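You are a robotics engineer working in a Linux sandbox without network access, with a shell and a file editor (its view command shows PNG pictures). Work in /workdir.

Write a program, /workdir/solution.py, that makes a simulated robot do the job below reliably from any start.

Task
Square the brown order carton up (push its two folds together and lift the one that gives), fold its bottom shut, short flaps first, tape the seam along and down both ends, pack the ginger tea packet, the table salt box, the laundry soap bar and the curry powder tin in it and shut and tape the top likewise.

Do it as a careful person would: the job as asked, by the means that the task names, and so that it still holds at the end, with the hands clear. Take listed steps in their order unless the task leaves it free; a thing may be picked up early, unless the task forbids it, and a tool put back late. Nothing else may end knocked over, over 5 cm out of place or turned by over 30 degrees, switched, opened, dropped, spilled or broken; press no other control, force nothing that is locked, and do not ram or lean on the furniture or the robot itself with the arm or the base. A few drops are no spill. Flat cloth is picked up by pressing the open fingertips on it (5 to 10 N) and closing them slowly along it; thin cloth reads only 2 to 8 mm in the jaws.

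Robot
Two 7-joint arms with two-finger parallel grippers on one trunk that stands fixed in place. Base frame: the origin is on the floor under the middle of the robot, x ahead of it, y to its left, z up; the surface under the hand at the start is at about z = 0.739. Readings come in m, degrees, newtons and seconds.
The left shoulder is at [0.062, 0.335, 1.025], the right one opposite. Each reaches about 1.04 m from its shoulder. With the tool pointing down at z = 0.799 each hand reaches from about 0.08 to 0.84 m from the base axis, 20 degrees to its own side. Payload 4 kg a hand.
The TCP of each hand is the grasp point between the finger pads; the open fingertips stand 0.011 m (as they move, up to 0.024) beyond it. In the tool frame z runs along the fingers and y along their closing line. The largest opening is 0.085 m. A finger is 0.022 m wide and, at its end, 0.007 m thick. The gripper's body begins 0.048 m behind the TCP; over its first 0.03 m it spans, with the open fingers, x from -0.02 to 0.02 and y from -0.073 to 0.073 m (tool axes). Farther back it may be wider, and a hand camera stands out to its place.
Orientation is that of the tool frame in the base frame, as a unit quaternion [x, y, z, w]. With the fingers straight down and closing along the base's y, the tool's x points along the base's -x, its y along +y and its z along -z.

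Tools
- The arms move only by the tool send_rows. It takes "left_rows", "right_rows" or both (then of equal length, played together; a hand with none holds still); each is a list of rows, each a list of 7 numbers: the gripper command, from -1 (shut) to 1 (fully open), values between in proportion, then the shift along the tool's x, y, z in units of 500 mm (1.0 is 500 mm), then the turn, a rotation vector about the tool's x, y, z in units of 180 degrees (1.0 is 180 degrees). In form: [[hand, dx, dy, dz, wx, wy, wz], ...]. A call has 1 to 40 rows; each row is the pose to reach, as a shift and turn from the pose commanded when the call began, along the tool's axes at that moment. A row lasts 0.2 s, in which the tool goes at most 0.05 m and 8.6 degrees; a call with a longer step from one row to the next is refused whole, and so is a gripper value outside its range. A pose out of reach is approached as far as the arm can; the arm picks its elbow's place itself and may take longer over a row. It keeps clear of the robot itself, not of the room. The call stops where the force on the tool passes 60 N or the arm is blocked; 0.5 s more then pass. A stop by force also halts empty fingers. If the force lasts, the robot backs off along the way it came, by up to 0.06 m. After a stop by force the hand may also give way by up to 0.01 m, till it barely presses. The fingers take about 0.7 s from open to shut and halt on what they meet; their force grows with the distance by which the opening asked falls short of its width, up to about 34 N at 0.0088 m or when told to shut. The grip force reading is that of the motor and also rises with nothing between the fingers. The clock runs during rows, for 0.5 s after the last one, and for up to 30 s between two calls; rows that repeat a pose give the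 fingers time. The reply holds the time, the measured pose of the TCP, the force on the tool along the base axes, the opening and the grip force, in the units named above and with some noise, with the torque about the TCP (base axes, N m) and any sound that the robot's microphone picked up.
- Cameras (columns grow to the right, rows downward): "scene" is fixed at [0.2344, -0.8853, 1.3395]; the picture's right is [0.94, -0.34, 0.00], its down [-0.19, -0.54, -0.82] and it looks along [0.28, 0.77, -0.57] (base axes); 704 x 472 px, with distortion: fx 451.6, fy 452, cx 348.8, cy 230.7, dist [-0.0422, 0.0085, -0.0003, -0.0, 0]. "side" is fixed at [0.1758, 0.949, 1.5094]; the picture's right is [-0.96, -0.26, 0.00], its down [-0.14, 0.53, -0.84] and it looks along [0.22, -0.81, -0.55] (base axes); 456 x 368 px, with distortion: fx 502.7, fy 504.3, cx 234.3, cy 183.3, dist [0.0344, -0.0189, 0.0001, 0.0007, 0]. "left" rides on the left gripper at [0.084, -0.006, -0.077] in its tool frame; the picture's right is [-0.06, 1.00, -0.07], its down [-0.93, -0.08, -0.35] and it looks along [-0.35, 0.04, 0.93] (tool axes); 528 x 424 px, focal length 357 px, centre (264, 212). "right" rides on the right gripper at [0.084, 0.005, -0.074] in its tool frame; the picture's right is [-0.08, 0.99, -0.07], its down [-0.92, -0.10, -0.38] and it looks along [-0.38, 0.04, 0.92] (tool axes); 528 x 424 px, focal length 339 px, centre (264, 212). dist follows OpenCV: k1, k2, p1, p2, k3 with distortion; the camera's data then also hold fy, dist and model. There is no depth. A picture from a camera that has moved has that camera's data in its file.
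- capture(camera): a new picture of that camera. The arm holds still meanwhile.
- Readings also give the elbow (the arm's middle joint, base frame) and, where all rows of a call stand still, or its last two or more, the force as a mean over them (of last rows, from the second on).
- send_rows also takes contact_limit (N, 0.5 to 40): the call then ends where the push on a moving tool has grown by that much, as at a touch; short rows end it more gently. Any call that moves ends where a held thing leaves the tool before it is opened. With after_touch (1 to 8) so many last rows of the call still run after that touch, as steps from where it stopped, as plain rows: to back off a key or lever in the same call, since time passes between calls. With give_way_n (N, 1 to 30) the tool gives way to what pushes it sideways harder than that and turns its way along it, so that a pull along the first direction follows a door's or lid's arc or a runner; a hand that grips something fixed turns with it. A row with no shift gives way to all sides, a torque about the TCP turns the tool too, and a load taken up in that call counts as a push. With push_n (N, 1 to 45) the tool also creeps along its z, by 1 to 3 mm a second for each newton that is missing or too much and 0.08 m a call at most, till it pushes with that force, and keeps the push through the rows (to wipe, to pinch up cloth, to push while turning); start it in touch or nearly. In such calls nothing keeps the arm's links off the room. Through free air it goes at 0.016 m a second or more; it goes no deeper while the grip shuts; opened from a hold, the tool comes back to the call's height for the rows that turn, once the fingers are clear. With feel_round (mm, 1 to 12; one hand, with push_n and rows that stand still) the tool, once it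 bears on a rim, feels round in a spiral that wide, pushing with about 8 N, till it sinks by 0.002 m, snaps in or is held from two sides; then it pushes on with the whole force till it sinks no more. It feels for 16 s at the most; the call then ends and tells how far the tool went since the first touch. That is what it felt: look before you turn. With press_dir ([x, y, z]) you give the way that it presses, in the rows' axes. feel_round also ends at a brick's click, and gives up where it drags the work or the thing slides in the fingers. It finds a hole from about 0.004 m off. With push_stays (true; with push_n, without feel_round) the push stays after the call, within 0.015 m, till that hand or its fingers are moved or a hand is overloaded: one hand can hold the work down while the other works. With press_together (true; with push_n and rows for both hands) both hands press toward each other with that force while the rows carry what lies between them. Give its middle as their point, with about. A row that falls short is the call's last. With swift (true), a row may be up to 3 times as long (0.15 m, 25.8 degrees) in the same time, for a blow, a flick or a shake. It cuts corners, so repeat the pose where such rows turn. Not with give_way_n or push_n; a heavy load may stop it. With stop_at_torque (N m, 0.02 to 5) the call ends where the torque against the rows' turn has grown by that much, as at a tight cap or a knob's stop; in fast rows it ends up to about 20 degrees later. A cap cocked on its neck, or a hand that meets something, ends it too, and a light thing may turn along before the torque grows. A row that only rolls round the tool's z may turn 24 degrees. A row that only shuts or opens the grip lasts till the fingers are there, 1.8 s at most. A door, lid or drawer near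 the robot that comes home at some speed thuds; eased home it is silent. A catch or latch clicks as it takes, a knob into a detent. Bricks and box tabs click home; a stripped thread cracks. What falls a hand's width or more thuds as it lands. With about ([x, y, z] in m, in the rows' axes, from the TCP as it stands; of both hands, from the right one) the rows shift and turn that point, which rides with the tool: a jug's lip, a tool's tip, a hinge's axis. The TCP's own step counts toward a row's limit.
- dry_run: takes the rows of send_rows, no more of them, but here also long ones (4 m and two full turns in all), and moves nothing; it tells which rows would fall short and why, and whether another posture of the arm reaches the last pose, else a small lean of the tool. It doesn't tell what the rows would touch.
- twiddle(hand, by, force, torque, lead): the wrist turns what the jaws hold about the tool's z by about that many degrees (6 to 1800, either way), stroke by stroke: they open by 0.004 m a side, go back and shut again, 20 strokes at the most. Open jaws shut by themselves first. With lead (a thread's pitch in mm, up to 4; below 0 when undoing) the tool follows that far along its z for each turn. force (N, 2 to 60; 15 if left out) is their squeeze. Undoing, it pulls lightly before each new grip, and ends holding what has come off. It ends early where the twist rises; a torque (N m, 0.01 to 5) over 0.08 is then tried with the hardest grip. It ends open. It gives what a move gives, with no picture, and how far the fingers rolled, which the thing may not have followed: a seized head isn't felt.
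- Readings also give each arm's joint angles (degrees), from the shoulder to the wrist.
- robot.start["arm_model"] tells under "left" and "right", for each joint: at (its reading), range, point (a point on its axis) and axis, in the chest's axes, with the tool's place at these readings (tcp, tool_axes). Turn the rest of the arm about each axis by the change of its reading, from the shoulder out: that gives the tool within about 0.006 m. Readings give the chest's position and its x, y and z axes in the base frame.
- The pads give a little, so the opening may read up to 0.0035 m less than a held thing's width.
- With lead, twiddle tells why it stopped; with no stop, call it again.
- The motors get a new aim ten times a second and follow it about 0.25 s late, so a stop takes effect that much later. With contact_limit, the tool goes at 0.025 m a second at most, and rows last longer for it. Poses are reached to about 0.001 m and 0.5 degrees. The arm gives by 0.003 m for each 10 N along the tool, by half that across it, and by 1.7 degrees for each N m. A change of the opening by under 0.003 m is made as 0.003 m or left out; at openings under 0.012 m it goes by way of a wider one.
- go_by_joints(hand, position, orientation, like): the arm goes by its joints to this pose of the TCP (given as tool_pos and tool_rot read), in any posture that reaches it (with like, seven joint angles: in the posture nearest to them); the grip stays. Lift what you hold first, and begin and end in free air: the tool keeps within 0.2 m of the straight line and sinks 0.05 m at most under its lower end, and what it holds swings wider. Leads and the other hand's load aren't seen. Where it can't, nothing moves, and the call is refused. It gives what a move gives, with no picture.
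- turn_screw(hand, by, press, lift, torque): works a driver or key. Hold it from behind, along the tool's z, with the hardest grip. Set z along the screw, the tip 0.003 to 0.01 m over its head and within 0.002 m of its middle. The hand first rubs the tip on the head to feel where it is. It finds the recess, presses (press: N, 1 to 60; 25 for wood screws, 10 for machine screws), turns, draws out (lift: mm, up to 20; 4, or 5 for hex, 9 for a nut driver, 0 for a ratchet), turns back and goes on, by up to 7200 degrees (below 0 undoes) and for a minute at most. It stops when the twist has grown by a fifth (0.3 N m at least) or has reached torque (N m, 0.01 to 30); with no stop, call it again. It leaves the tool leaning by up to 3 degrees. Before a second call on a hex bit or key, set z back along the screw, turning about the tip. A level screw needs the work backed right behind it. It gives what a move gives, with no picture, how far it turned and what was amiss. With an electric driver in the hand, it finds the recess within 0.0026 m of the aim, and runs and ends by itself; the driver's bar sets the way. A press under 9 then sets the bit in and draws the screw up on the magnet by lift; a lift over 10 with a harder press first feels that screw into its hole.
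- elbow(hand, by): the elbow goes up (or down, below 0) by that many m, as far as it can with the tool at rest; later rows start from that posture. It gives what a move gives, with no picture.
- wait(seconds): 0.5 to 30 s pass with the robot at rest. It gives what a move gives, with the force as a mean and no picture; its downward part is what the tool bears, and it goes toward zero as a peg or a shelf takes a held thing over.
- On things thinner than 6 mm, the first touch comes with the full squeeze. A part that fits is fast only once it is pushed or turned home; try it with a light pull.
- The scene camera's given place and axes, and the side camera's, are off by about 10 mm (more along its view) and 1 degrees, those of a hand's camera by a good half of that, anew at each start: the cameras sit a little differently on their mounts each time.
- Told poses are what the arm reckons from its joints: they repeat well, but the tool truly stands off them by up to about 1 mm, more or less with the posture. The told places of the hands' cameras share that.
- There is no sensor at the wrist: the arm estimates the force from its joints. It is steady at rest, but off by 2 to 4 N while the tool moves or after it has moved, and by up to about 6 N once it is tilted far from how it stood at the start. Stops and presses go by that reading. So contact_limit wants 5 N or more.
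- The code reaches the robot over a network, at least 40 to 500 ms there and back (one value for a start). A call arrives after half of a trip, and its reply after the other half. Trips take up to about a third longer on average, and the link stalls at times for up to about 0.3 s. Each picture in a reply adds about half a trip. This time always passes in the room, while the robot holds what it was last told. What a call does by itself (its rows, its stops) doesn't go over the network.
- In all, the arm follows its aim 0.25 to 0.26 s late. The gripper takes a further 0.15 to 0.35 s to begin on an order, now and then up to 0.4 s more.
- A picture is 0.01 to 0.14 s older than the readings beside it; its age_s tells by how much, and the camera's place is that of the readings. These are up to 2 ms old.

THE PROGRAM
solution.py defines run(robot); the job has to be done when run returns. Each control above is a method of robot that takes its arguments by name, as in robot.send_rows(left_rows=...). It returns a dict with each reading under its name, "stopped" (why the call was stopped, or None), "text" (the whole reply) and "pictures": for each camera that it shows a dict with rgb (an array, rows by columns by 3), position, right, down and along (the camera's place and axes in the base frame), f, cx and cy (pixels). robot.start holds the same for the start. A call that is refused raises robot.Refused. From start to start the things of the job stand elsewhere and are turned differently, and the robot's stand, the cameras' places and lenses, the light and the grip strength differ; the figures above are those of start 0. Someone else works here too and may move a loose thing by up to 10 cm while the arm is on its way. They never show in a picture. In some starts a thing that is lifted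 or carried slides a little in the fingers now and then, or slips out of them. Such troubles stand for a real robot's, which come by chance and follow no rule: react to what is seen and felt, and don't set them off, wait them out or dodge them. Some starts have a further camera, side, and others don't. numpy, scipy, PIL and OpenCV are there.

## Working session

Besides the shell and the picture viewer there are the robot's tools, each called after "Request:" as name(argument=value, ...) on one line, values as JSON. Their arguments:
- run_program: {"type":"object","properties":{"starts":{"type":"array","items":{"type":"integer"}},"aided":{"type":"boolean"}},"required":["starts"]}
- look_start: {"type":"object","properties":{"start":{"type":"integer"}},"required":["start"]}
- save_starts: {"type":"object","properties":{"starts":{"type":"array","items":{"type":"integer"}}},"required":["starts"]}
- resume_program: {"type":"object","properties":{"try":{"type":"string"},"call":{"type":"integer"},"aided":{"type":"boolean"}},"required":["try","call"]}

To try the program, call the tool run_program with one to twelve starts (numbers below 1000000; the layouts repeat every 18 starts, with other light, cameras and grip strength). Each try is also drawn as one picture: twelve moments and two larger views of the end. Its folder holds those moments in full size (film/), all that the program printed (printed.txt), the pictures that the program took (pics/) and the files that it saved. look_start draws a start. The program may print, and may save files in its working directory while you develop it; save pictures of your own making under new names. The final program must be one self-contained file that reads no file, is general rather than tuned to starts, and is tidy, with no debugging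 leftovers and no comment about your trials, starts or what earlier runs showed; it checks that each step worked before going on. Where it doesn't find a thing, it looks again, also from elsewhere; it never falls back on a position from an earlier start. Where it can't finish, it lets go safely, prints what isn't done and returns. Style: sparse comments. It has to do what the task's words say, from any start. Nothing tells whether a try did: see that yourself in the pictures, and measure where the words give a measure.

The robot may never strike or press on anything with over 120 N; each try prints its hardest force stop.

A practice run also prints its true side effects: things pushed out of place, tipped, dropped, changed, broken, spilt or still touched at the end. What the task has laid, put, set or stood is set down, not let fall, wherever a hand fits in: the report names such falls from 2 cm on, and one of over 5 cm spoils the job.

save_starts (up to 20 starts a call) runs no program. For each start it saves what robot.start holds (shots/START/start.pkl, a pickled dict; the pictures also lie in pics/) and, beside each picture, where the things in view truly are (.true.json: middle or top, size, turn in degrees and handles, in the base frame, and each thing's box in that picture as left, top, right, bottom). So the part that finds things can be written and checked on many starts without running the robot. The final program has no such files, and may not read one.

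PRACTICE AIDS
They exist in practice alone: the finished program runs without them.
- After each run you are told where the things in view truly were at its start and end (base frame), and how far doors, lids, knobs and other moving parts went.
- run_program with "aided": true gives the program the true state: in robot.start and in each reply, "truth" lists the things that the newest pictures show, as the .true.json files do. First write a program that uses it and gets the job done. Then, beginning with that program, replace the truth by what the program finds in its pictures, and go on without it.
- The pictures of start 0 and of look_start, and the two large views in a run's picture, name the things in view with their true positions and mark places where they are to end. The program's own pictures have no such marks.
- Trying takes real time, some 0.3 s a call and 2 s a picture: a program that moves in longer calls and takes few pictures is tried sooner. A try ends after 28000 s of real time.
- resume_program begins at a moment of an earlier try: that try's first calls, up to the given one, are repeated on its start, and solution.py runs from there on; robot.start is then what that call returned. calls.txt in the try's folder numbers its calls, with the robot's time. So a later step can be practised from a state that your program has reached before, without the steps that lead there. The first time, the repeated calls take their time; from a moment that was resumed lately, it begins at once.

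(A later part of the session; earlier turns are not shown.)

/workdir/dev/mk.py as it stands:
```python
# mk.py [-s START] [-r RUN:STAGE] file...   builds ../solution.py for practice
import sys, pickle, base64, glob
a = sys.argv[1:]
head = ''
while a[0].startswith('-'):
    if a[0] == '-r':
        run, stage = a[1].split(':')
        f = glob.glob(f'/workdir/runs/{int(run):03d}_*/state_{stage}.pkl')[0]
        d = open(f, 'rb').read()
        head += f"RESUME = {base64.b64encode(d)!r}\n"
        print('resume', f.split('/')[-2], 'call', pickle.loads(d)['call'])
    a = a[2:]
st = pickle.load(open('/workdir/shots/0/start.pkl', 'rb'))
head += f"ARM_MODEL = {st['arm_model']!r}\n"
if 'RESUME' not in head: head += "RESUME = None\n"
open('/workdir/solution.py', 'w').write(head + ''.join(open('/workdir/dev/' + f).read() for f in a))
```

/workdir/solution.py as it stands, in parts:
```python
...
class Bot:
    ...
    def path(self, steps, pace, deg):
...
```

Request:
resume_program(try="084_start3026", call=238, aided=true)

```text
start 3026: the program ran to its end; ended at 1513 s after 393 calls; force stops 0; side effects: none; picture: runs/086_start3026/film.png
truly, at the start (base frame, m): brown order carton middle [0.592, -0.087, 0.751], turned -118.0 degrees; ginger tea packet middle [0.43, 0.049, 0.767], turned -110.0 degrees; brown order carton inside top [0.553, -0.066, 0.827], turned -118.0 degrees; table salt box middle [0.373, 0.182, 0.769], turned 155.0 degrees; laundry soap bar middle [0.647, 0.214, 0.766], turned -98.0 degrees; curry powder tin middle [0.601, 0.062, 0.77], turned 140.0 degrees; brown order carton back wall middle [0.523, -0.219, 0.76], turned to 178.0 degrees (shut 90.0, open 0.0); brown order carton right wall middle [0.509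, -0.246, 0.753], turned to 2.0 degrees (shut 90.0, open 0.0); brown order carton back bottom flap middle [0.444, -0.178, 0.76], turned to 0.0 degrees (shut 90.0, open 0.0); brown order carton right bottom flap middle [0.433, -0.207, 0.753], turned to -0.0 degrees (shut 90.0, open 0.0); brown order carton back top flap middle [0.601, -0.261, 0.76], turned to 0.0 degrees (shut 90.0, open 0.0); brown order carton right top flap middle [0.584, -0.285, 0.753], turned to -0.0 degrees (shut 90.0, open 0.0); brown order carton front bottom flap middle [0.513, -0.045, 0.751], turned to 0.0 degrees (shut 90.0, open 0.0); brown order carton left wall middle [0.606, -0.06, 0.757], turned to 2.0 degrees (shut 90.0, open 0.0); red tape gun middle [0.642, -0.433, 0.778], turned 77.0 degrees; brown order carton left bottom flap middle [0.531, -0.021, 0.757], turned to 0.0 degrees (shut 90.0, open 0.0)
truly, at the end (base frame, m): brown order carton middle [0.437, 0.033, 0.801], turned 25.0 degrees; ginger tea packet middle [0.434, -0.053, 0.814], turned -65.0 degrees; brown order carton inside top [0.469, -0.037, 0.757], turned 25.0 degrees; laundry soap bar middle [0.505, -0.021, 0.773], turned -65.0 degrees; curry powder tin middle [0.505, -0.019, 0.811], turned 122.0 degrees; brown order carton front top flap middle [0.453, -0.002, 0.852], turned to 90.3 degrees (shut 90.0, open 0.0); brown order carton back top flap middle [0.486, -0.071, 0.852], turned to 90.3 degrees (shut 90.0, open 0.0); brown order carton left top flap middle [0.407, -0.065, 0.848], turned to 90.0 degrees (shut 90.0, open 0.0); brown order carton right top flap middle [0.532, -0.008, 0.848], turned to 90.0 degrees (shut 90.0, open 0.0); brown order carton back wall middle [0.502, -0.106, 0.801], turned to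 90.5 degrees (shut 90.0, open 0.0); brown order carton left wall middle [0.373, -0.082, 0.801], turned to 89.5 degrees (shut 90.0, open 0.0); brown order carton right wall middle [0.567, 0.008, 0.801], turned to 89.5 degrees (shut 90.0, open 0.0); brown order carton front bottom flap middle [0.453, -0.002, 0.751], turned to 90.0 degrees (shut 90.0, open 0.0); brown order carton left bottom flap middle [0.407, -0.065, 0.754], turned to 89.7 degrees (shut 90.0, open 0.0); brown order carton back bottom flap middle [0.486, -0.071, 0.751], turned to 90.0 degrees (shut 90.0, open 0.0); brown order carton right bottom flap middle [0.532, -0.008, 0.754], turned to 89.7 degrees (shut 90.0, open 0.0)
truly, parts that move: brown order carton back wall turns from 90 (shut) to 0 (open) degrees: 178 at the start, 46.9 to 178 on the way, 90.5 at the end; brown order carton right wall turns from 90 (shut) to 0 (open) degrees: 2 at the start, 2 to 133.1 on the way, 89.5 at the end; brown order carton back bottom flap turns from 90 (shut) to 0 (open) degrees: 0 at the start, 0 to 90.3 on the way, 90 at the end; brown order carton right bottom flap turns from 90 (shut) to 0 (open) degrees: -0 at the start, -0 to 94.1 on the way, 89.7 at the end; brown order carton back top flap turns from 90 (shut) to 0 (open) degrees: 0 at the start, -79.9 to 90.3 on the way, 90.3 at the end; brown order carton right top flap turns from 90 (shut) to 0 (open) degrees: -0 at the start, -2.2 to 95.9 on the way, 90 at the end; brown order carton front bottom flap turns from 90 (shut) to 0 (open) degrees: 0 at the start, 0 to 90.6 on the way, 90 at the end; brown order carton left wall turns from 90 (shut) to 0 (open) degrees: 2 at the start, 2 to 133.1 on the way, 89.5 at the end
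reached 14 end setbacks 1
```

```bash
cd /workdir; grep -n "drag_gun\|flip_gun\|let_go\|Setback\|go_by\|shot \[" runs/086_start3026/log.txt | head -32 | cut -c1-170; ls runs/086_start3026/pics | grep scene.png | tr '\n' ' '; python3 - <<'E'
import glob,os,cv2,numpy as np
d='/workdir/runs/086_start3026'
ps=sorted(glob.glob(d+'/pics/*_scene.png'))[-6:]
rs=sorted(glob.glob(d+'/pics/*_right.png'))
ps+=[rs[-12],rs[-1]]
ims=[]
for p in ps:
    im=cv2.resize(cv2.imread(p),(330,230))
    cv2.putText(im,os.path.basename(p)[:-4],(3,14),0,0.45,(0,255,255),1); ims.append(im)
while len(ims)<8: ims.append(ims[0]*0)
cv2.imwrite('/workdir/dev/near.png',np.vstack([np.hstack(ims[:4]),np.hstack(ims[4:])]))
E
```

```text
2:Setback: fallen
13:   best drag_gun motion [(1, (-5, 0))] 
14:215 577s drag_gun:travel   |r F[-2  0  0] gap0 g29 q[  6  59  58  50 -45  94  21]  
15:216 579s drag_gun:travel elbow  |r F[ 1 -1  0] gap0 g29 q[ -7  52  19  49 -14  86   7]  
16:217 583s drag_gun:bot.move(near, pace=0.015, contact   |r F[ 0 -2  0] gap0 g29  
17:218 shot [[0.669, -0.513, 0.776], 130.0, 176]
18:219 590s drag_gun:bot.move(slide, pace=0.008)   |r F[-2 -2  0] gap0 g29  
19:220 shot [[0.644, -0.399, 0.776], 140.0, 176]
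31:233 620s flip_gun:bot.move(up, pace=0.015)   |r F[-1 -2 -3] gap22 g36  
32:234 shot [[0.566, -0.338, 0.942], 144.0, 99]
33:235 628s flip_gun:travel   |r F[-1 -6 -2] gap22 g36 q[ -9  46  29  50 -64 101 -75]  
34:236 635s flip_gun:bot.move(down[:-1], pace=0.015)   |r F[-1  0 -1] gap22 g35  
35:237 shot [[0.643, -0.436, 0.78], 76.0, 2]
36:238 637s flip_gun:bot.attempt(down[-1], pace=0.005,    |r F[-1 -1 -2] gap22 g36 d[ 1  1 31] q[ -3  60  46  66 -43  71 -56] stopped in row 5 (right hand): the force on 
37:239 shot [[0.642, -0.437, 0.781], 77.0, 4]
38:240 639s let_go:bot.grip(**{h: opening})   |r F[-2 -2  0] gap46 g0  
39:241 640s let_go:bot.move(raised(place, height), pa   |r F[-2 -2 -2] gap46 g0  
131:316 820s let_go:bot.grip(**{h: opening})   |r F[-1 -1  0] gap51 g0 d[1 0 2]  
132:317 822s let_go:bot.move(raised(place, height), pa   |r F[-1 -2 -1] gap51 g0  
167:350 910s achieve:travel go_by_joints  |l F[-1  2  0] gap85 g0 q[ -4  12  -4  86 -43  90 132]  
250:430 1112s let_go:bot.grip(**{h: opening})   |l F[0 0 1] gap59 g0  
251:431 1115s let_go:bot.move(raised(place, height), pa   |l F[0 1 0] gap59 g0  
272:452 1168s let_go:bot.grip(**{h: opening})   |l F[0 1 1] gap54 g0  
273:453 1171s let_go:bot.move(raised(place, height), pa   |l F[ 1  2 -1] gap54 g0  
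294:474 1231s let_go:bot.grip(**{h: opening})   |l F[-1  0  1] gap58 g0  
295:475 1234s let_go:bot.move(raised(place, height), pa   |l F[-2  0 -2] gap58 g0  
316:496 1289s let_go:bot.grip(**{h: opening})   |l F[-1  2  2] gap57 g0  
317:497 1292s let_go:bot.move(raised(place, height), pa   |l F[0 1 1] gap57 g0  
415:577 1482s let_go:bot.grip(**{h: opening})   |r F[-1 -1 -1] gap50 g0  
416:578 1484s let_go:bot.move(raised(place, height), pa   |r F[-1  0 -1] gap50 g0  
433:595 shot [None, None, None]
299_scene.png 301_scene.png 315_scene.png 318_scene.png 320_scene.png 692_scene.png 
```

View /workdir/dev/near.png

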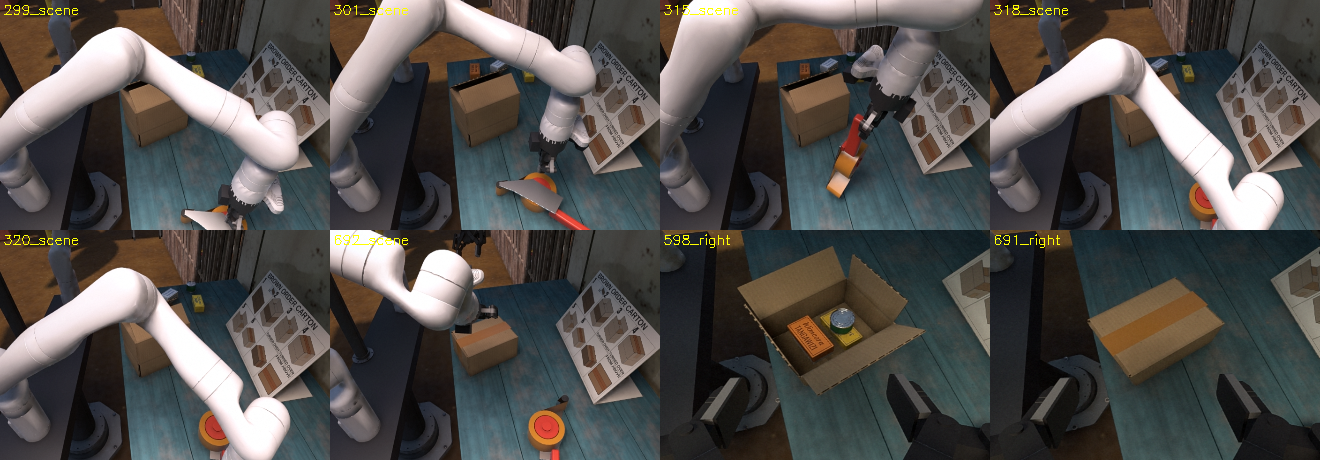

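```bash
cd /workdir && ./mk.py -f && python3 dev/lint.py; awk 'length>128' solution.py | wc -l; cp solution.py keep/final_v3.py; cp -r src keep/src_v3; diff keep/final_v2.py solution.py | grep -c '^[<>]'
```

```text
0
38
```

Request:
run_program(starts=[3044,3045,3046,3047,3048,3049,3050,3051,3052,3053])

```text
start 3044: the program ran to its end; ended at 602 s after 275 calls; force stops 0; side effects: none; picture: runs/087_start3044/film.png
truly, at the start (base frame, m): brown order carton middle [0.592, -0.087, 0.751], turned -118.0 degrees; ginger tea packet middle [0.43, 0.049, 0.767], turned -110.0 degrees; brown order carton inside top [0.553, -0.066, 0.827], turned -118.0 degrees; table salt box middle [0.373, 0.182, 0.769], turned 155.0 degrees; laundry soap bar middle [0.647, 0.214, 0.766], turned -98.0 degrees; curry powder tin middle [0.601, 0.062, 0.77], turned 140.0 degrees; brown order carton back wall middle [0.523, -0.219, 0.76], turned to 178.0 degrees (shut 90.0, open 0.0); brown order carton back bottom flap middle [0.444, -0.178, 0.76], turned to 0.0 degrees (shut 90.0, open 0.0); brown order carton right wall middle [0.509, -0.246, 0.753], turned to 2.0 degrees (shut 90.0, open 0.0); brown order carton right bottom flap middle [0.433, -0.207, 0.753], turned to -0.0 degrees (shut 90.0, open 0.0); brown order carton back top flap middle [0.601, -0.261, 0.76], turned to 0.0 degrees (shut 90.0, open 0.0); brown order carton right top flap middle [0.584, -0.285, 0.753], turned to -0.0 degrees (shut 90.0, open 0.0); brown order carton front bottom flap middle [0.513, -0.045, 0.751], turned to 0.0 degrees (shut 90.0, open 0.0); brown order carton left wall middle [0.606, -0.06, 0.757], turned to 2.0 degrees (shut 90.0, open 0.0); brown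 order carton left bottom flap middle [0.531, -0.021, 0.757], turned to 0.0 degrees (shut 90.0, open 0.0); brown order carton front top flap middle [0.671, -0.128, 0.751], turned to 0.0 degrees (shut 90.0, open 0.0)
truly, at the end (base frame, m): brown order carton middle [0.468, 0.041, 0.875], turned -161.0 degrees; ginger tea packet middle [0.429, 0.319, 0.767], turned -90.0 degrees; brown order carton inside top [0.493, -0.032, 0.92], turned -161.0 degrees; table salt box middle [0.559, 0.34, 0.769], turned -135.0 degrees; laundry soap bar middle [0.7, 0.299, 0.766], turned -90.0 degrees; curry powder tin middle [0.748, 0.439, 0.77], turned 125.0 degrees; brown order carton front bottom flap middle [0.468, 0.041, 0.964], turned to 0.0 degrees (shut 90.0, open 0.0); brown order carton left bottom flap middle [0.563, -0.007, 0.945], turned to 53.9 degrees (shut 90.0, open 0.0); brown order carton back bottom flap middle [0.515, -0.106, 0.964], turned to 0.0 degrees (shut 90.0, open 0.0); brown order carton right bottom flap middle [0.42, -0.058, 0.945], turned to 54.1 degrees (shut 90.0, open 0.0); brown order carton left wall middle [0.593, 0.002, 0.875], turned to 88.5 degrees (shut 90.0, open 0.0)
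truly, parts that move: brown order carton back wall turns from 90 (shut) to 0 (open) degrees: 178 at the start, 46.7 to 178 on the way, 91.5 at the end; brown order carton back bottom flap turns from 90 (shut) to 0 (open) degrees: 0 at the start, 0 to 0 on the way, 0 at the end; brown order carton right wall turns from 90 (shut) to 0 (open) degrees: 2 at the start, 2 to 133.3 on the way, 88.5 at the end; brown order carton right bottom flap turns from 90 (shut) to 0 (open) degrees: -0 at the start, -0 to 96.7 on the way, 54.1 at the end; brown order carton back top flap turns from 90 (shut) to 0 (open) degrees: 0 at the start, -1 to 0.4 on the way, -0 at the end; brown order carton right top flap turns from 90 (shut) to 0 (open) degrees: -0 at the start, -0 to -0 on the way, -0 at the end; brown order carton front bottom flap turns from 90 (shut) to 0 (open) degrees: 0 at the start, 0 to 0 on the way, 0 at the end; brown order carton left wall turns from 90 (shut) to 0 (open) degrees: 2 at the start, 2 to 133.3 on the way, 88.5 at the end
Setback: the left hand fell short
Setback: the left hand fell short
Setback: the left hand fell short
Setback: the left hand fell short
Setback: the left hand fell short
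Could not shut and tape the bottom (trying again did not help). Not done: shut and tape the bottom, put the tape gun aside, turn it upright, line it up again, spread the top flaps, pack the goods, shut and tape the top, put the tape gun back.

start 3045: the program ran to its end; ended at 1142 s after 503 calls; force stops 0; side effects: none; picture: runs/087_start3045/film.png
truly, at the start (base frame, m): brown order carton middle [0.518, -0.25, 0.736], turned -60.0 degrees; ginger tea packet middle [0.63, -0.049, 0.752], turned -38.0 degrees; brown order carton inside top [0.48, -0.272, 0.813], turned -60.0 degrees; table salt box middle [0.438, -0.014, 0.754], turned 134.0 degrees; laundry soap bar middle [0.71, 0.183, 0.751], turned -52.0 degrees; curry powder tin middle [0.564, 0.078, 0.755], turned -47.0 degrees; brown order carton back bottom flap middle [0.517, -0.424, 0.745], turned to 0.0 degrees (shut 90.0, open 0.0); brown order carton back wall middle [0.594, -0.379, 0.745], turned to 178.0 degrees (shut 90.0, open 0.0); brown order carton back top flap middle [0.671, -0.335, 0.745], turned to 0.0 degrees (shut 90.0, open 0.0); brown order carton front bottom flap middle [0.442, -0.295, 0.736], turned to 0.0 degrees (shut 90.0, open 0.0); brown order carton left bottom flap middle [0.43, -0.267, 0.742], turned to 0.0 degrees (shut 90.0, open 0.0); brown order carton left wall middle [0.503, -0.224, 0.742], turned to 2.0 degrees (shut 90.0, open 0.0); red tape gun middle [0.648, -0.617, 0.763], turned 16.0 degrees; brown order carton front top flap middle [0.595, -0.205, 0.736], turned to 0.0 degrees (shut 90.0, open 0.0); brown order carton left top flap middle [0.577, -0.181, 0.742], turned to 0.0 degrees (shut 90.0, open 0.0); carton leaflet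 middle [0.864, -0.131, 0.867], turned -84.0 degrees
truly, at the end (base frame, m): brown order carton middle [0.486, -0.07, 0.787], turned 14.0 degrees; ginger tea packet middle [0.471, -0.153, 0.759], turned -76.0 degrees; brown order carton inside top [0.505, -0.144, 0.742], turned 14.0 degrees; table salt box middle [0.469, -0.153, 0.797], turned 104.0 degrees; laundry soap bar middle [0.544, -0.136, 0.758], turned -75.0 degrees; curry powder tin middle [0.546, -0.135, 0.796], turned -122.0 degrees; brown order carton left top flap middle [0.44, -0.159, 0.833], turned to 90.0 degrees (shut 90.0, open 0.0); brown order carton back top flap middle [0.518, -0.181, 0.837], turned to 90.3 degrees (shut 90.0, open 0.0); brown order carton front top flap middle [0.495, -0.107, 0.837], turned to 90.3 degrees (shut 90.0, open 0.0); brown order carton right top flap middle [0.573, -0.128, 0.833], turned to 90.0 degrees (shut 90.0, open 0.0); brown order carton back wall middle [0.527, -0.218, 0.787], turned to 91.6 degrees (shut 90.0, open 0.0); brown order carton left wall middle [0.403, -0.17, 0.787], turned to 88.4 degrees (shut 90.0, open 0.0); brown order carton right wall middle [0.61, -0.118, 0.787], turned to 88.4 degrees (shut 90.0, open 0.0); brown order carton left bottom flap middle [0.44, -0.159, 0.74], turned to 89.7 degrees (shut 90.0, open 0.0); brown order carton back bottom flap middle [0.518, -0.181, 0.736], turned to 90.0 degrees (shut 90.0, open 0.0); brown order carton front bottom flap middle [0.495, -0.107, 0.736], turned to 90.0 degrees (shut 90.0, open 0.0)
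truly, parts that move: brown order carton back bottom flap turns from 90 (shut) to 0 (open) degrees: 0 at the start, 0 to 90.3 on the way, 90 at the end; brown order carton back wall turns from 90 (shut) to 0 (open) degrees: 178 at the start, 47.7 to 178 on the way, 91.6 at the end; brown order carton back top flap turns from 90 (shut) to 0 (open) degrees: 0 at the start, -79.5 to 90.3 on the way, 90.3 at the end; brown order carton front bottom flap turns from 90 (shut) to 0 (open) degrees: 0 at the start, 0 to 90.5 on the way, 90 at the end; brown order carton left bottom flap turns from 90 (shut) to 0 (open) degrees: 0 at the start, -0.6 to 95.3 on the way, 89.7 at the end; brown order carton left wall turns from 90 (shut) to 0 (open) degrees: 2 at the start, 2 to 132.3 on the way, 88.4 at the end; brown order carton front top flap turns from 90 (shut) to 0 (open) degrees: 0 at the start, -79.3 to 90.5 on the way, 90.3 at the end; brown order carton left top flap turns from 90 (shut) to 0 (open) degrees: 0 at the start, -1.6 to 96 on the way, 90 at the end
The carton is packed and sealed.

start 3046: the program ran to its end; ended at 1452 s after 578 calls; force stops 0; side effects: none; picture: runs/087_start3046/film.png
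truly, at the start (base frame, m): brown order carton middle [0.524, -0.236, 0.738], turned -125.0 degrees; ginger tea packet middle [0.403, -0.032, 0.754], turned 13.0 degrees; brown order carton inside top [0.488, -0.21, 0.814], turned -125.0 degrees; table salt box middle [0.563, 0.045, 0.756], turned 36.0 degrees; laundry soap bar middle [0.346, -0.173, 0.753], turned -132.0 degrees; curry powder tin middle [0.617, -0.013, 0.757], turned 144.0 degrees; brown order carton back wall middle [0.438, -0.358, 0.747], turned to 178.0 degrees (shut 90.0, open 0.0); brown order carton back top flap middle [0.511, -0.409, 0.747], turned to 0.0 degrees (shut 90.0, open 0.0); brown order carton right wall middle [0.421, -0.383, 0.74], turned to 2.0 degrees (shut 90.0, open 0.0); brown order carton right top flap middle [0.49, -0.432, 0.74], turned to -0.0 degrees (shut 90.0, open 0.0); brown order carton back bottom flap middle [0.365, -0.307, 0.747], turned to 0.0 degrees (shut 90.0, open 0.0); brown order carton right bottom flap middle [0.351, -0.334, 0.74], turned to -0.0 degrees (shut 90.0, open 0.0); brown order carton front top flap middle [0.597, -0.287, 0.738], turned to 0.0 degrees (shut 90.0, open 0.0); brown order carton left wall middle [0.542, -0.211, 0.744], turned to 2.0 degrees (shut 90.0, open 0.0); brown order carton left top flap middle [0.611, -0.26, 0.744], turned to 0.0 degrees (shut 90.0, open 0.0); brown order carton front bottom flap middle [0.451, -0.185, 0.738], turned to 0.0 degrees (shut 90.0, open 0.0)
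truly, at the end (base frame, m): brown order carton middle [0.479, -0.068, 0.788], turned 12.0 degrees; ginger tea packet middle [0.46, -0.152, 0.761], turned -77.0 degrees; brown order carton inside top [0.495, -0.143, 0.744], turned 12.0 degrees; table salt box middle [0.458, -0.156, 0.799], turned -78.0 degrees; laundry soap bar middle [0.534, -0.134, 0.76], turned -77.0 degrees; curry powder tin middle [0.534, -0.136, 0.798], turned -152.0 degrees; brown order carton front top flap middle [0.487, -0.105, 0.839], turned to 90.3 degrees (shut 90.0, open 0.0); brown order carton back top flap middle [0.506, -0.181, 0.839], turned to 90.3 degrees (shut 90.0, open 0.0); brown order carton left top flap middle [0.429, -0.157, 0.835], turned to 90.0 degrees (shut 90.0, open 0.0); brown order carton right top flap middle [0.564, -0.129, 0.835], turned to 90.0 degrees (shut 90.0, open 0.0); brown order carton back wall middle [0.514, -0.218, 0.788], turned to 90.9 degrees (shut 90.0, open 0.0); brown order carton left wall middle [0.392, -0.166, 0.788], turned to 89.1 degrees (shut 90.0, open 0.0); brown order carton right wall middle [0.601, -0.121, 0.788], turned to 89.1 degrees (shut 90.0, open 0.0); brown order carton front bottom flap middle [0.487, -0.105, 0.738], turned to 90.0 degrees (shut 90.0, open 0.0); brown order carton left bottom flap middle [0.429, -0.157, 0.741], turned to 89.7 degrees (shut 90.0, open 0.0); brown order carton back bottom flap middle [0.506, -0.181, 0.738], turned to 90.0 degrees (shut 90.0, open 0.0)
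truly, parts that move: brown order carton back wall turns from 90 (shut) to 0 (open) degrees: 178 at the start, 47.1 to 178 on the way, 90.9 at the end; brown order carton back top flap turns from 90 (shut) to 0 (open) degrees: 0 at the start, -79.3 to 90.3 on the way, 90.3 at the end; brown order carton right wall turns from 90 (shut) to 0 (open) degrees: 2 at the start, 2 to 132.9 on the way, 89.1 at the end; brown order carton right top flap turns from 90 (shut) to 0 (open) degrees: -0 at the start, -1.3 to 95.2 on the way, 90 at the end; brown order carton back bottom flap turns from 90 (shut) to 0 (open) degrees: 0 at the start, 0 to 90.3 on the way, 90 at the end; brown order carton right bottom flap turns from 90 (shut) to 0 (open) degrees: -0 at the start, -0 to 94.1 on the way, 89.7 at the end; brown order carton front top flap turns from 90 (shut) to 0 (open) degrees: 0 at the start, -79.6 to 90.6 on the way, 90.3 at the end; brown order carton left wall turns from 90 (shut) to 0 (open) degrees: 2 at the start, 2 to 132.9 on the way, 89.1 at the end
Setback: the left hand lost what it held
Setback: the left hand lost what it held
Setback: the left hand lost what it held
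The carton is packed and sealed.

start 3047: the program ran to its end; ended at 1343 s after 560 calls; force stops 0; side effects: none; picture: runs/087_start3047/film.png
truly, at the start (base frame, m): brown order carton middle [0.375, -0.137, 0.732], turned -92.0 degrees; ginger tea packet middle [0.41, 0.251, 0.748], turned 75.0 degrees; brown order carton inside top [0.331, -0.136, 0.809], turned -92.0 degrees; table salt box middle [0.355, 0.041, 0.75], turned 12.0 degrees; laundry soap bar middle [0.481, 0.03, 0.747], turned 22.0 degrees; curry powder tin middle [0.458, 0.099, 0.751], turned 11.0 degrees; brown order carton back top flap middle [0.459, -0.29, 0.741], turned to 0.0 degrees (shut 90.0, open 0.0); brown order carton right top flap middle [0.454, -0.32, 0.735], turned to -0.0 degrees (shut 90.0, open 0.0); brown order carton back wall middle [0.37, -0.287, 0.741], turned to 178.0 degrees (shut 90.0, open 0.0); brown order carton right wall middle [0.369, -0.318, 0.735], turned to 2.0 degrees (shut 90.0, open 0.0); brown order carton back bottom flap middle [0.281, -0.284, 0.741], turned to 0.0 degrees (shut 90.0, open 0.0); brown order carton front top flap middle [0.464, -0.141, 0.732], turned to 0.0 degrees (shut 90.0, open 0.0); brown order carton right bottom flap middle [0.284, -0.314, 0.735], turned to -0.0 degrees (shut 90.0, open 0.0); brown order carton left top flap middle [0.461, -0.11, 0.739], turned to 0.0 degrees (shut 90.0, open 0.0); carton leaflet middle [0.715, -0.126, 0.863], turned -99.0 degrees; brown order carton left wall middle [0.376, -0.107, 0.739], turned to 2.0 degrees (shut 90.0, open 0.0)
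truly, at the end (base frame, m): brown order carton middle [0.418, -0.091, 0.783], turned 30.0 degrees; ginger tea packet middle [0.424, -0.176, 0.755], turned 121.0 degrees; brown order carton inside top [0.457, -0.157, 0.738], turned 30.0 degrees; table salt box middle [0.424, -0.177, 0.793], turned -59.0 degrees; laundry soap bar middle [0.49, -0.139, 0.754], turned -60.0 degrees; curry powder tin middle [0.493, -0.139, 0.792], turned -59.0 degrees; brown order carton front top flap middle [0.437, -0.124, 0.833], turned to 90.3 degrees (shut 90.0, open 0.0); brown order carton right top flap middle [0.516, -0.123, 0.83], turned to 90.0 degrees (shut 90.0, open 0.0); brown order carton back top flap middle [0.477, -0.19, 0.833], turned to 90.3 degrees (shut 90.0, open 0.0); brown order carton left top flap middle [0.397, -0.192, 0.83], turned to 90.0 degrees (shut 90.0, open 0.0); brown order carton back wall middle [0.496, -0.223, 0.783], turned to 90.3 degrees (shut 90.0, open 0.0); brown order carton right wall middle [0.549, -0.104, 0.783], turned to 89.7 degrees (shut 90.0, open 0.0); brown order carton left wall middle [0.365, -0.211, 0.783], turned to 89.7 degrees (shut 90.0, open 0.0); brown order carton front bottom flap middle [0.437, -0.124, 0.732], turned to 90.0 degrees (shut 90.0, open 0.0); brown order carton right bottom flap middle [0.516, -0.123, 0.736], turned to 89.7 degrees (shut 90.0, open 0.0); brown order carton left bottom flap middle [0.397, -0.192, 0.736], turned to 89.7 degrees (shut 90.0, open 0.0)
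truly, parts that move: brown order carton back top flap turns from 90 (shut) to 0 (open) degrees: 0 at the start, -79.2 to 90.4 on the way, 90.3 at the end; brown order carton right top flap turns from 90 (shut) to 0 (open) degrees: -0 at the start, -2.1 to 95.8 on the way, 90 at the end; brown order carton back wall turns from 90 (shut) to 0 (open) degrees: 178 at the start, 45 to 178 on the way, 90.3 at the end; brown order carton right wall turns from 90 (shut) to 0 (open) degrees: 2 at the start, 2 to 135 on the way, 89.7 at the end; brown order carton back bottom flap turns from 90 (shut) to 0 (open) degrees: 0 at the start, 0 to 90.3 on the way, 90 at the end; brown order carton front top flap turns from 90 (shut) to 0 (open) degrees: 0 at the start, -79.2 to 90.7 on the way, 90.3 at the end; brown order carton right bottom flap turns from 90 (shut) to 0 (open) degrees: -0 at the start, -0.3 to 94.3 on the way, 89.7 at the end; brown order carton left top flap turns from 90 (shut) to 0 (open) degrees: 0 at the start, -1.5 to 96 on the way, 90 at the end
The carton is packed and sealed.

start 3048: the program ran to its end; ended at 1143 s after 457 calls; force stops 0; side effects: none; picture: runs/087_start3048/film.png
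truly, at the start (base frame, m): brown order carton middle [0.42, -0.046, 0.745], turned -95.0 degrees; ginger tea packet middle [0.264, 0.173, 0.761], turned 92.0 degrees; brown order carton inside top [0.375, -0.042, 0.822], turned -95.0 degrees; table salt box middle [0.597, 0.105, 0.763], turned -129.0 degrees; laundry soap bar middle [0.379, 0.14, 0.76], turned -148.0 degrees; curry powder tin middle [0.613, 0.211, 0.764], turned 2.0 degrees; brown order carton back top flap middle [0.495, -0.203, 0.754], turned to 0.0 degrees (shut 90.0, open 0.0); brown order carton right top flap middle [0.489, -0.233, 0.747], turned to -0.0 degrees (shut 90.0, open 0.0); brown order carton back wall middle [0.407, -0.196, 0.754], turned to 178.0 degrees (shut 90.0, open 0.0); brown order carton right wall middle [0.404, -0.226, 0.747], turned to 2.0 degrees (shut 90.0, open 0.0); brown order carton front top flap middle [0.508, -0.054, 0.745], turned to 0.0 degrees (shut 90.0, open 0.0); brown order carton left top flap middle [0.507, -0.024, 0.751], turned to 0.0 degrees (shut 90.0, open 0.0); brown order carton back bottom flap middle [0.318, -0.188, 0.754], turned to 0.0 degrees (shut 90.0, open 0.0); brown order carton left wall middle [0.422, -0.016, 0.751], turned to 2.0 degrees (shut 90.0, open 0.0); brown order carton right bottom flap middle [0.319, -0.218, 0.747], turned to -0.0 degrees (shut 90.0, open 0.0); brown order carton front bottom flap middle [0.331, -0.039, 0.745], turned to 0.0 degrees (shut 90.0, open 0.0)
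truly, at the end (base frame, m): brown order carton middle [0.481, -0.071, 0.795], turned 14.0 degrees; ginger tea packet middle [0.464, -0.154, 0.768], turned 105.0 degrees; brown order carton inside top [0.5, -0.145, 0.751], turned 14.0 degrees; table salt box middle [0.464, -0.156, 0.806], turned 105.0 degrees; laundry soap bar middle [0.537, -0.137, 0.767], turned 105.0 degrees; curry powder tin middle [0.537, -0.135, 0.805], turned -13.0 degrees; brown order carton front top flap middle [0.49, -0.108, 0.846], turned to 90.3 degrees (shut 90.0, open 0.0); brown order carton back top flap middle [0.511, -0.183, 0.846], turned to 90.3 degrees (shut 90.0, open 0.0); brown order carton left top flap middle [0.434, -0.162, 0.842], turned to 90.0 degrees (shut 90.0, open 0.0); brown order carton right top flap middle [0.567, -0.129, 0.842], turned to 90.0 degrees (shut 90.0, open 0.0); brown order carton back wall middle [0.521, -0.22, 0.795], turned to 90.8 degrees (shut 90.0, open 0.0); brown order carton left wall middle [0.397, -0.172, 0.795], turned to 89.2 degrees (shut 90.0, open 0.0); brown order carton right wall middle [0.604, -0.119, 0.795], turned to 89.2 degrees (shut 90.0, open 0.0); red tape gun middle [0.478, -0.491, 0.772], turned -15.0 degrees; brown order carton front bottom flap middle [0.49, -0.108, 0.745], turned to 90.0 degrees (shut 90.0, open 0.0); brown order carton left bottom flap middle [0.434, -0.162, 0.749], turned to 89.7 degrees (shut 90.0, open 0.0)
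truly, parts that move: brown order carton back top flap turns from 90 (shut) to 0 (open) degrees: 0 at the start, -78.9 to 90.3 on the way, 90.3 at the end; brown order carton right top flap turns from 90 (shut) to 0 (open) degrees: -0 at the start, -1.4 to 95.2 on the way, 90 at the end; brown order carton back wall turns from 90 (shut) to 0 (open) degrees: 178 at the start, 47.1 to 178 on the way, 90.8 at the end; brown order carton right wall turns from 90 (shut) to 0 (open) degrees: 2 at the start, 2 to 132.9 on the way, 89.2 at the end; brown order carton front top flap turns from 90 (shut) to 0 (open) degrees: 0 at the start, -79 to 90.6 on the way, 90.3 at the end; brown order carton left top flap turns from 90 (shut) to 0 (open) degrees: 0 at the start, -1.6 to 98.8 on the way, 90 at the end; brown order carton back bottom flap turns from 90 (shut) to 0 (open) degrees: 0 at the start, 0 to 90.3 on the way, 90 at the end; brown order carton left wall turns from 90 (shut) to 0 (open) degrees: 2 at the start, 2 to 132.9 on the way, 89.2 at the end
The carton is packed and sealed.

start 3049: the program ran to its end; ended at 1242 s after 507 calls; force stops 0; side effects: none; picture: runs/087_start3049/film.png
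truly, at the start (base frame, m): brown order carton middle [0.705, -0.191, 0.746], turned -84.0 degrees; ginger tea packet middle [0.674, 0.065, 0.762], turned -55.0 degrees; brown order carton inside top [0.66, -0.195, 0.823], turned -84.0 degrees; table salt box middle [0.537, -0.019, 0.764], turned 150.0 degrees; laundry soap bar middle [0.547, 0.211, 0.761], turned 70.0 degrees; curry powder tin middle [0.438, -0.111, 0.765], turned 37.0 degrees; brown order carton back bottom flap middle [0.631, -0.349, 0.755], turned to 0.0 degrees (shut 90.0, open 0.0); brown order carton front bottom flap middle [0.616, -0.2, 0.746], turned to 0.0 degrees (shut 90.0, open 0.0); brown order carton left bottom flap middle [0.617, -0.169, 0.753], turned to 0.0 degrees (shut 90.0, open 0.0); brown order carton right bottom flap middle [0.638, -0.378, 0.749], turned to -0.0 degrees (shut 90.0, open 0.0); brown order carton back wall middle [0.719, -0.34, 0.755], turned to 178.0 degrees (shut 90.0, open 0.0); brown order carton left wall middle [0.702, -0.161, 0.753], turned to 2.0 degrees (shut 90.0, open 0.0); brown order carton right wall middle [0.722, -0.37, 0.749], turned to 2.0 degrees (shut 90.0, open 0.0); brown order carton back top flap middle [0.808, -0.331, 0.755], turned to 0.0 degrees (shut 90.0, open 0.0); brown order carton left top flap middle [0.786, -0.153, 0.753], turned to 0.0 degrees (shut 90.0, open 0.0); brown order carton front top flap middle [0.793, -0.182, 0.746], turned to 0.0 degrees (shut 90.0, open 0.0)
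truly, at the end (base frame, m): brown order carton middle [0.479, -0.027, 0.797], turned 13.0 degrees; ginger tea packet middle [0.461, -0.112, 0.769], turned -77.0 degrees; brown order carton inside top [0.497, -0.102, 0.752], turned 13.0 degrees; table salt box middle [0.46, -0.113, 0.807], turned 103.0 degrees; laundry soap bar middle [0.535, -0.094, 0.768], turned 104.0 degrees; curry powder tin middle [0.536, -0.094, 0.806], turned -37.0 degrees; brown order carton back top flap middle [0.507, -0.139, 0.847], turned to 90.1 degrees (shut 90.0, open 0.0); brown order carton front top flap middle [0.488, -0.064, 0.847], turned to 90.3 degrees (shut 90.0, open 0.0); brown order carton left top flap middle [0.43, -0.117, 0.844], turned to 90.0 degrees (shut 90.0, open 0.0); brown order carton right top flap middle [0.564, -0.086, 0.844], turned to 90.0 degrees (shut 90.0, open 0.0); brown order carton back wall middle [0.515, -0.176, 0.797], turned to 90.4 degrees (shut 90.0, open 0.0); brown order carton left wall middle [0.393, -0.126, 0.797], turned to 89.6 degrees (shut 90.0, open 0.0); brown order carton right wall middle [0.601, -0.078, 0.797], turned to 89.6 degrees (shut 90.0, open 0.0); brown order carton left bottom flap middle [0.43, -0.117, 0.75], turned to 89.7 degrees (shut 90.0, open 0.0); brown order carton back bottom flap middle [0.507, -0.139, 0.746], turned to 90.0 degrees (shut 90.0, open 0.0); brown order carton front bottom flap middle [0.488, -0.064, 0.746], turned to 90.0 degrees (shut 90.0, open 0.0)
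truly, parts that move: brown order carton back bottom flap turns from 90 (shut) to 0 (open) degrees: 0 at the start, 0 to 90.3 on the way, 90 at the end; brown order carton front bottom flap turns from 90 (shut) to 0 (open) degrees: 0 at the start, 0 to 90.5 on the way, 90 at the end; brown order carton left bottom flap turns from 90 (shut) to 0 (open) degrees: 0 at the start, 0 to 93.1 on the way, 89.7 at the end; brown order carton right bottom flap turns from 90 (shut) to 0 (open) degrees: -0 at the start, -0.1 to 96.1 on the way, 89.7 at the end; brown order carton back wall turns from 90 (shut) to 0 (open) degrees: 178 at the start, 46.5 to 178 on the way, 90.4 at the end; brown order carton left wall turns from 90 (shut) to 0 (open) degrees: 2 at the start, 2 to 133.5 on the way, 89.6 at the end; brown order carton right wall turns from 90 (shut) to 0 (open) degrees: 2 at the start, 2 to 133.5 on the way, 89.6 at the end; brown order carton back top flap turns from 90 (shut) to 0 (open) degrees: 0 at the start, -77.6 to 90.3 on the way, 90.1 at the end
The carton is packed and sealed.

start 3050: the program ran to its end; ended at 1337 s after 522 calls; force stops 0; side effects: none; picture: runs/087_start3050/film.png
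truly, at the start (base frame, m): brown order carton middle [0.471, -0.194, 0.747], turned -66.0 degrees; ginger tea packet middle [0.487, 0.012, 0.763], turned 109.0 degrees; brown order carton inside top [0.43, -0.213, 0.824], turned -66.0 degrees; table salt box middle [0.426, 0.14, 0.765], turned -106.0 degrees; laundry soap bar middle [0.63, 0.007, 0.762], turned 17.0 degrees; curry powder tin middle [0.548, 0.213, 0.766], turned 111.0 degrees; brown order carton back wall middle [0.532, -0.331, 0.756], turned to 178.0 degrees (shut 90.0, open 0.0); brown order carton left wall middle [0.458, -0.167, 0.754], turned to 2.0 degrees (shut 90.0, open 0.0); brown order carton back bottom flap middle [0.451, -0.367, 0.756], turned to 0.0 degrees (shut 90.0, open 0.0); brown order carton front bottom flap middle [0.39, -0.231, 0.747], turned to 0.0 degrees (shut 90.0, open 0.0); brown order carton left bottom flap middle [0.381, -0.202, 0.754], turned to 0.0 degrees (shut 90.0, open 0.0); brown order carton right wall middle [0.545, -0.359, 0.75], turned to 2.0 degrees (shut 90.0, open 0.0); brown order carton back top flap middle [0.613, -0.294, 0.756], turned to 0.0 degrees (shut 90.0, open 0.0); brown order carton left top flap middle [0.536, -0.132, 0.754], turned to 0.0 degrees (shut 90.0, open 0.0); brown order carton front top flap middle [0.552, -0.158, 0.747], turned to 0.0 degrees (shut 90.0, open 0.0); brown order carton right bottom flap middle [0.467, -0.393, 0.75], turned to -0.0 degrees (shut 90.0, open 0.0)
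truly, at the end (base frame, m): brown order carton middle [0.48, -0.069, 0.798], turned 14.0 degrees; ginger tea packet middle [0.464, -0.153, 0.811], turned 104.0 degrees; brown order carton inside top [0.499, -0.144, 0.753], turned 14.0 degrees; table salt box middle [0.466, -0.151, 0.773], turned -76.0 degrees; laundry soap bar middle [0.538, -0.134, 0.77], turned -76.0 degrees; curry powder tin middle [0.539, -0.135, 0.808], turned 114.0 degrees; brown order carton front top flap middle [0.489, -0.106, 0.848], turned to 90.3 degrees (shut 90.0, open 0.0); brown order carton back top flap middle [0.513, -0.18, 0.848], turned to 90.2 degrees (shut 90.0, open 0.0); brown order carton left top flap middle [0.434, -0.158, 0.845], turned to 90.0 degrees (shut 90.0, open 0.0); brown order carton right top flap middle [0.568, -0.128, 0.845], turned to 90.0 degrees (shut 90.0, open 0.0); brown order carton back wall middle [0.522, -0.217, 0.798], turned to 92.2 degrees (shut 90.0, open 0.0); brown order carton left wall middle [0.398, -0.169, 0.798], turned to 87.8 degrees (shut 90.0, open 0.0); brown order carton right wall middle [0.605, -0.118, 0.798], turned to 87.8 degrees (shut 90.0, open 0.0); brown order carton front bottom flap middle [0.489, -0.106, 0.747], turned to 90.0 degrees (shut 90.0, open 0.0); brown order carton back bottom flap middle [0.513, -0.18, 0.747], turned to 90.0 degrees (shut 90.0, open 0.0); brown order carton left bottom flap middle [0.434, -0.158, 0.751], turned to 89.7 degrees (shut 90.0, open 0.0)
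truly, parts that move: brown order carton back wall turns from 90 (shut) to 0 (open) degrees: 178 at the start, 48.1 to 178 on the way, 92.2 at the end; brown order carton left wall turns from 90 (shut) to 0 (open) degrees: 2 at the start, 2 to 131.9 on the way, 87.8 at the end; brown order carton back bottom flap turns from 90 (shut) to 0 (open) degrees: 0 at the start, -1.3 to 90.3 on the way, 90 at the end; brown order carton front bottom flap turns from 90 (shut) to 0 (open) degrees: 0 at the start, 0 to 90.5 on the way, 90 at the end; brown order carton left bottom flap turns from 90 (shut) to 0 (open) degrees: 0 at the start, -0.1 to 94.1 on the way, 89.7 at the end; brown order carton right wall turns from 90 (shut) to 0 (open) degrees: 2 at the start, 2 to 131.9 on the way, 87.8 at the end; brown order carton back top flap turns from 90 (shut) to 0 (open) degrees: 0 at the start, -79.6 to 90.3 on the way, 90.2 at the end; brown order carton left top flap turns from 90 (shut) to 0 (open) degrees: 0 at the start, -1.5 to 97.6 on the way, 90 at the end
The carton is packed and sealed.

start 3051: the program ran to its end; ended at 1329 s after 533 calls; force stops 0; side effects: none; picture: runs/087_start3051/film.png
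truly, at the start (base frame, m): brown order carton middle [0.498, -0.246, 0.74], turned -104.0 degrees; ginger tea packet middle [0.623, -0.05, 0.756], turned -38.0 degrees; brown order carton inside top [0.455, -0.236, 0.816], turned -104.0 degrees; table salt box middle [0.452, 0.037, 0.758], turned -21.0 degrees; laundry soap bar middle [0.382, -0.066, 0.755], turned 120.0 degrees; curry powder tin middle [0.626, 0.093, 0.759], turned 11.0 degrees; brown order carton back wall middle [0.463, -0.392, 0.749], turned to 178.0 degrees (shut 90.0, open 0.0); brown order carton back top flap middle [0.549, -0.413, 0.749], turned to 0.0 degrees (shut 90.0, open 0.0); brown order carton right wall middle [0.455, -0.421, 0.742], turned to 2.0 degrees (shut 90.0, open 0.0); brown order carton right top flap middle [0.538, -0.441, 0.742], turned to -0.0 degrees (shut 90.0, open 0.0); brown order carton back bottom flap middle [0.376, -0.371, 0.749], turned to 0.0 degrees (shut 90.0, open 0.0); brown order carton front top flap middle [0.585, -0.267, 0.74], turned to 0.0 degrees (shut 90.0, open 0.0); brown order carton right bottom flap middle [0.373, -0.401, 0.742], turned to -0.0 degrees (shut 90.0, open 0.0); brown order carton left wall middle [0.505, -0.217, 0.746], turned to 2.0 degrees (shut 90.0, open 0.0); brown order carton left top flap middle [0.588, -0.237, 0.746], turned to 0.0 degrees (shut 90.0, open 0.0); brown order carton front bottom flap middle [0.412, -0.225, 0.74], turned to 0.0 degrees (shut 90.0, open 0.0)
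truly, at the end (base frame, m): brown order carton middle [0.471, -0.063, 0.79], turned 20.0 degrees; ginger tea packet middle [0.463, -0.15, 0.803], turned -70.0 degrees; brown order carton inside top [0.497, -0.136, 0.746], turned 20.0 degrees; table salt box middle [0.464, -0.15, 0.765], turned -70.0 degrees; laundry soap bar middle [0.535, -0.123, 0.762], turned 110.0 degrees; curry powder tin middle [0.535, -0.124, 0.8], turned 2.0 degrees; brown order carton front top flap middle [0.484, -0.099, 0.841], turned to 90.3 degrees (shut 90.0, open 0.0); brown order carton back top flap middle [0.511, -0.172, 0.841], turned to 90.3 degrees (shut 90.0, open 0.0); brown order carton left top flap middle [0.433, -0.159, 0.837], turned to 90.0 degrees (shut 90.0, open 0.0); brown order carton right top flap middle [0.562, -0.112, 0.837], turned to 90.0 degrees (shut 90.0, open 0.0); brown order carton back wall middle [0.524, -0.208, 0.79], turned to 90.1 degrees (shut 90.0, open 0.0); brown order carton left wall middle [0.397, -0.172, 0.79], turned to 89.9 degrees (shut 90.0, open 0.0); brown order carton right wall middle [0.598, -0.099, 0.79], turned to 89.9 degrees (shut 90.0, open 0.0); brown order carton front bottom flap middle [0.484, -0.099, 0.74], turned to 90.0 degrees (shut 90.0, open 0.0); brown order carton back bottom flap middle [0.511, -0.172, 0.74], turned to 90.0 degrees (shut 90.0, open 0.0); brown order carton left bottom flap middle [0.433, -0.159, 0.743], turned to 89.7 degrees (shut 90.0, open 0.0)
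truly, parts that move: brown order carton back wall turns from 90 (shut) to 0 (open) degrees: 178 at the start, 47.9 to 178 on the way, 90.1 at the end; brown order carton back top flap turns from 90 (shut) to 0 (open) degrees: 0 at the start, -81.7 to 90.3 on the way, 90.3 at the end; brown order carton right wall turns from 90 (shut) to 0 (open) degrees: 2 at the start, 2 to 132.1 on the way, 89.9 at the end; brown order carton right top flap turns from 90 (shut) to 0 (open) degrees: -0 at the start, -1.6 to 96.3 on the way, 90 at the end; brown order carton back bottom flap turns from 90 (shut) to 0 (open) degrees: 0 at the start, 0 to 90.3 on the way, 90 at the end; brown order carton front top flap turns from 90 (shut) to 0 (open) degrees: 0 at the start, -78 to 90.7 on the way, 90.3 at the end; brown order carton right bottom flap turns from 90 (shut) to 0 (open) degrees: -0 at the start, -0.1 to 94.3 on the way, 89.7 at the end; brown order carton left wall turns from 90 (shut) to 0 (open) degrees: 2 at the start, 2 to 132.1 on the way, 89.9 at the end
The carton is packed and sealed.

start 3052: the program ran to its end; ended at 1269 s after 573 calls; force stops 0; side effects: none; picture: runs/087_start3052/film.png
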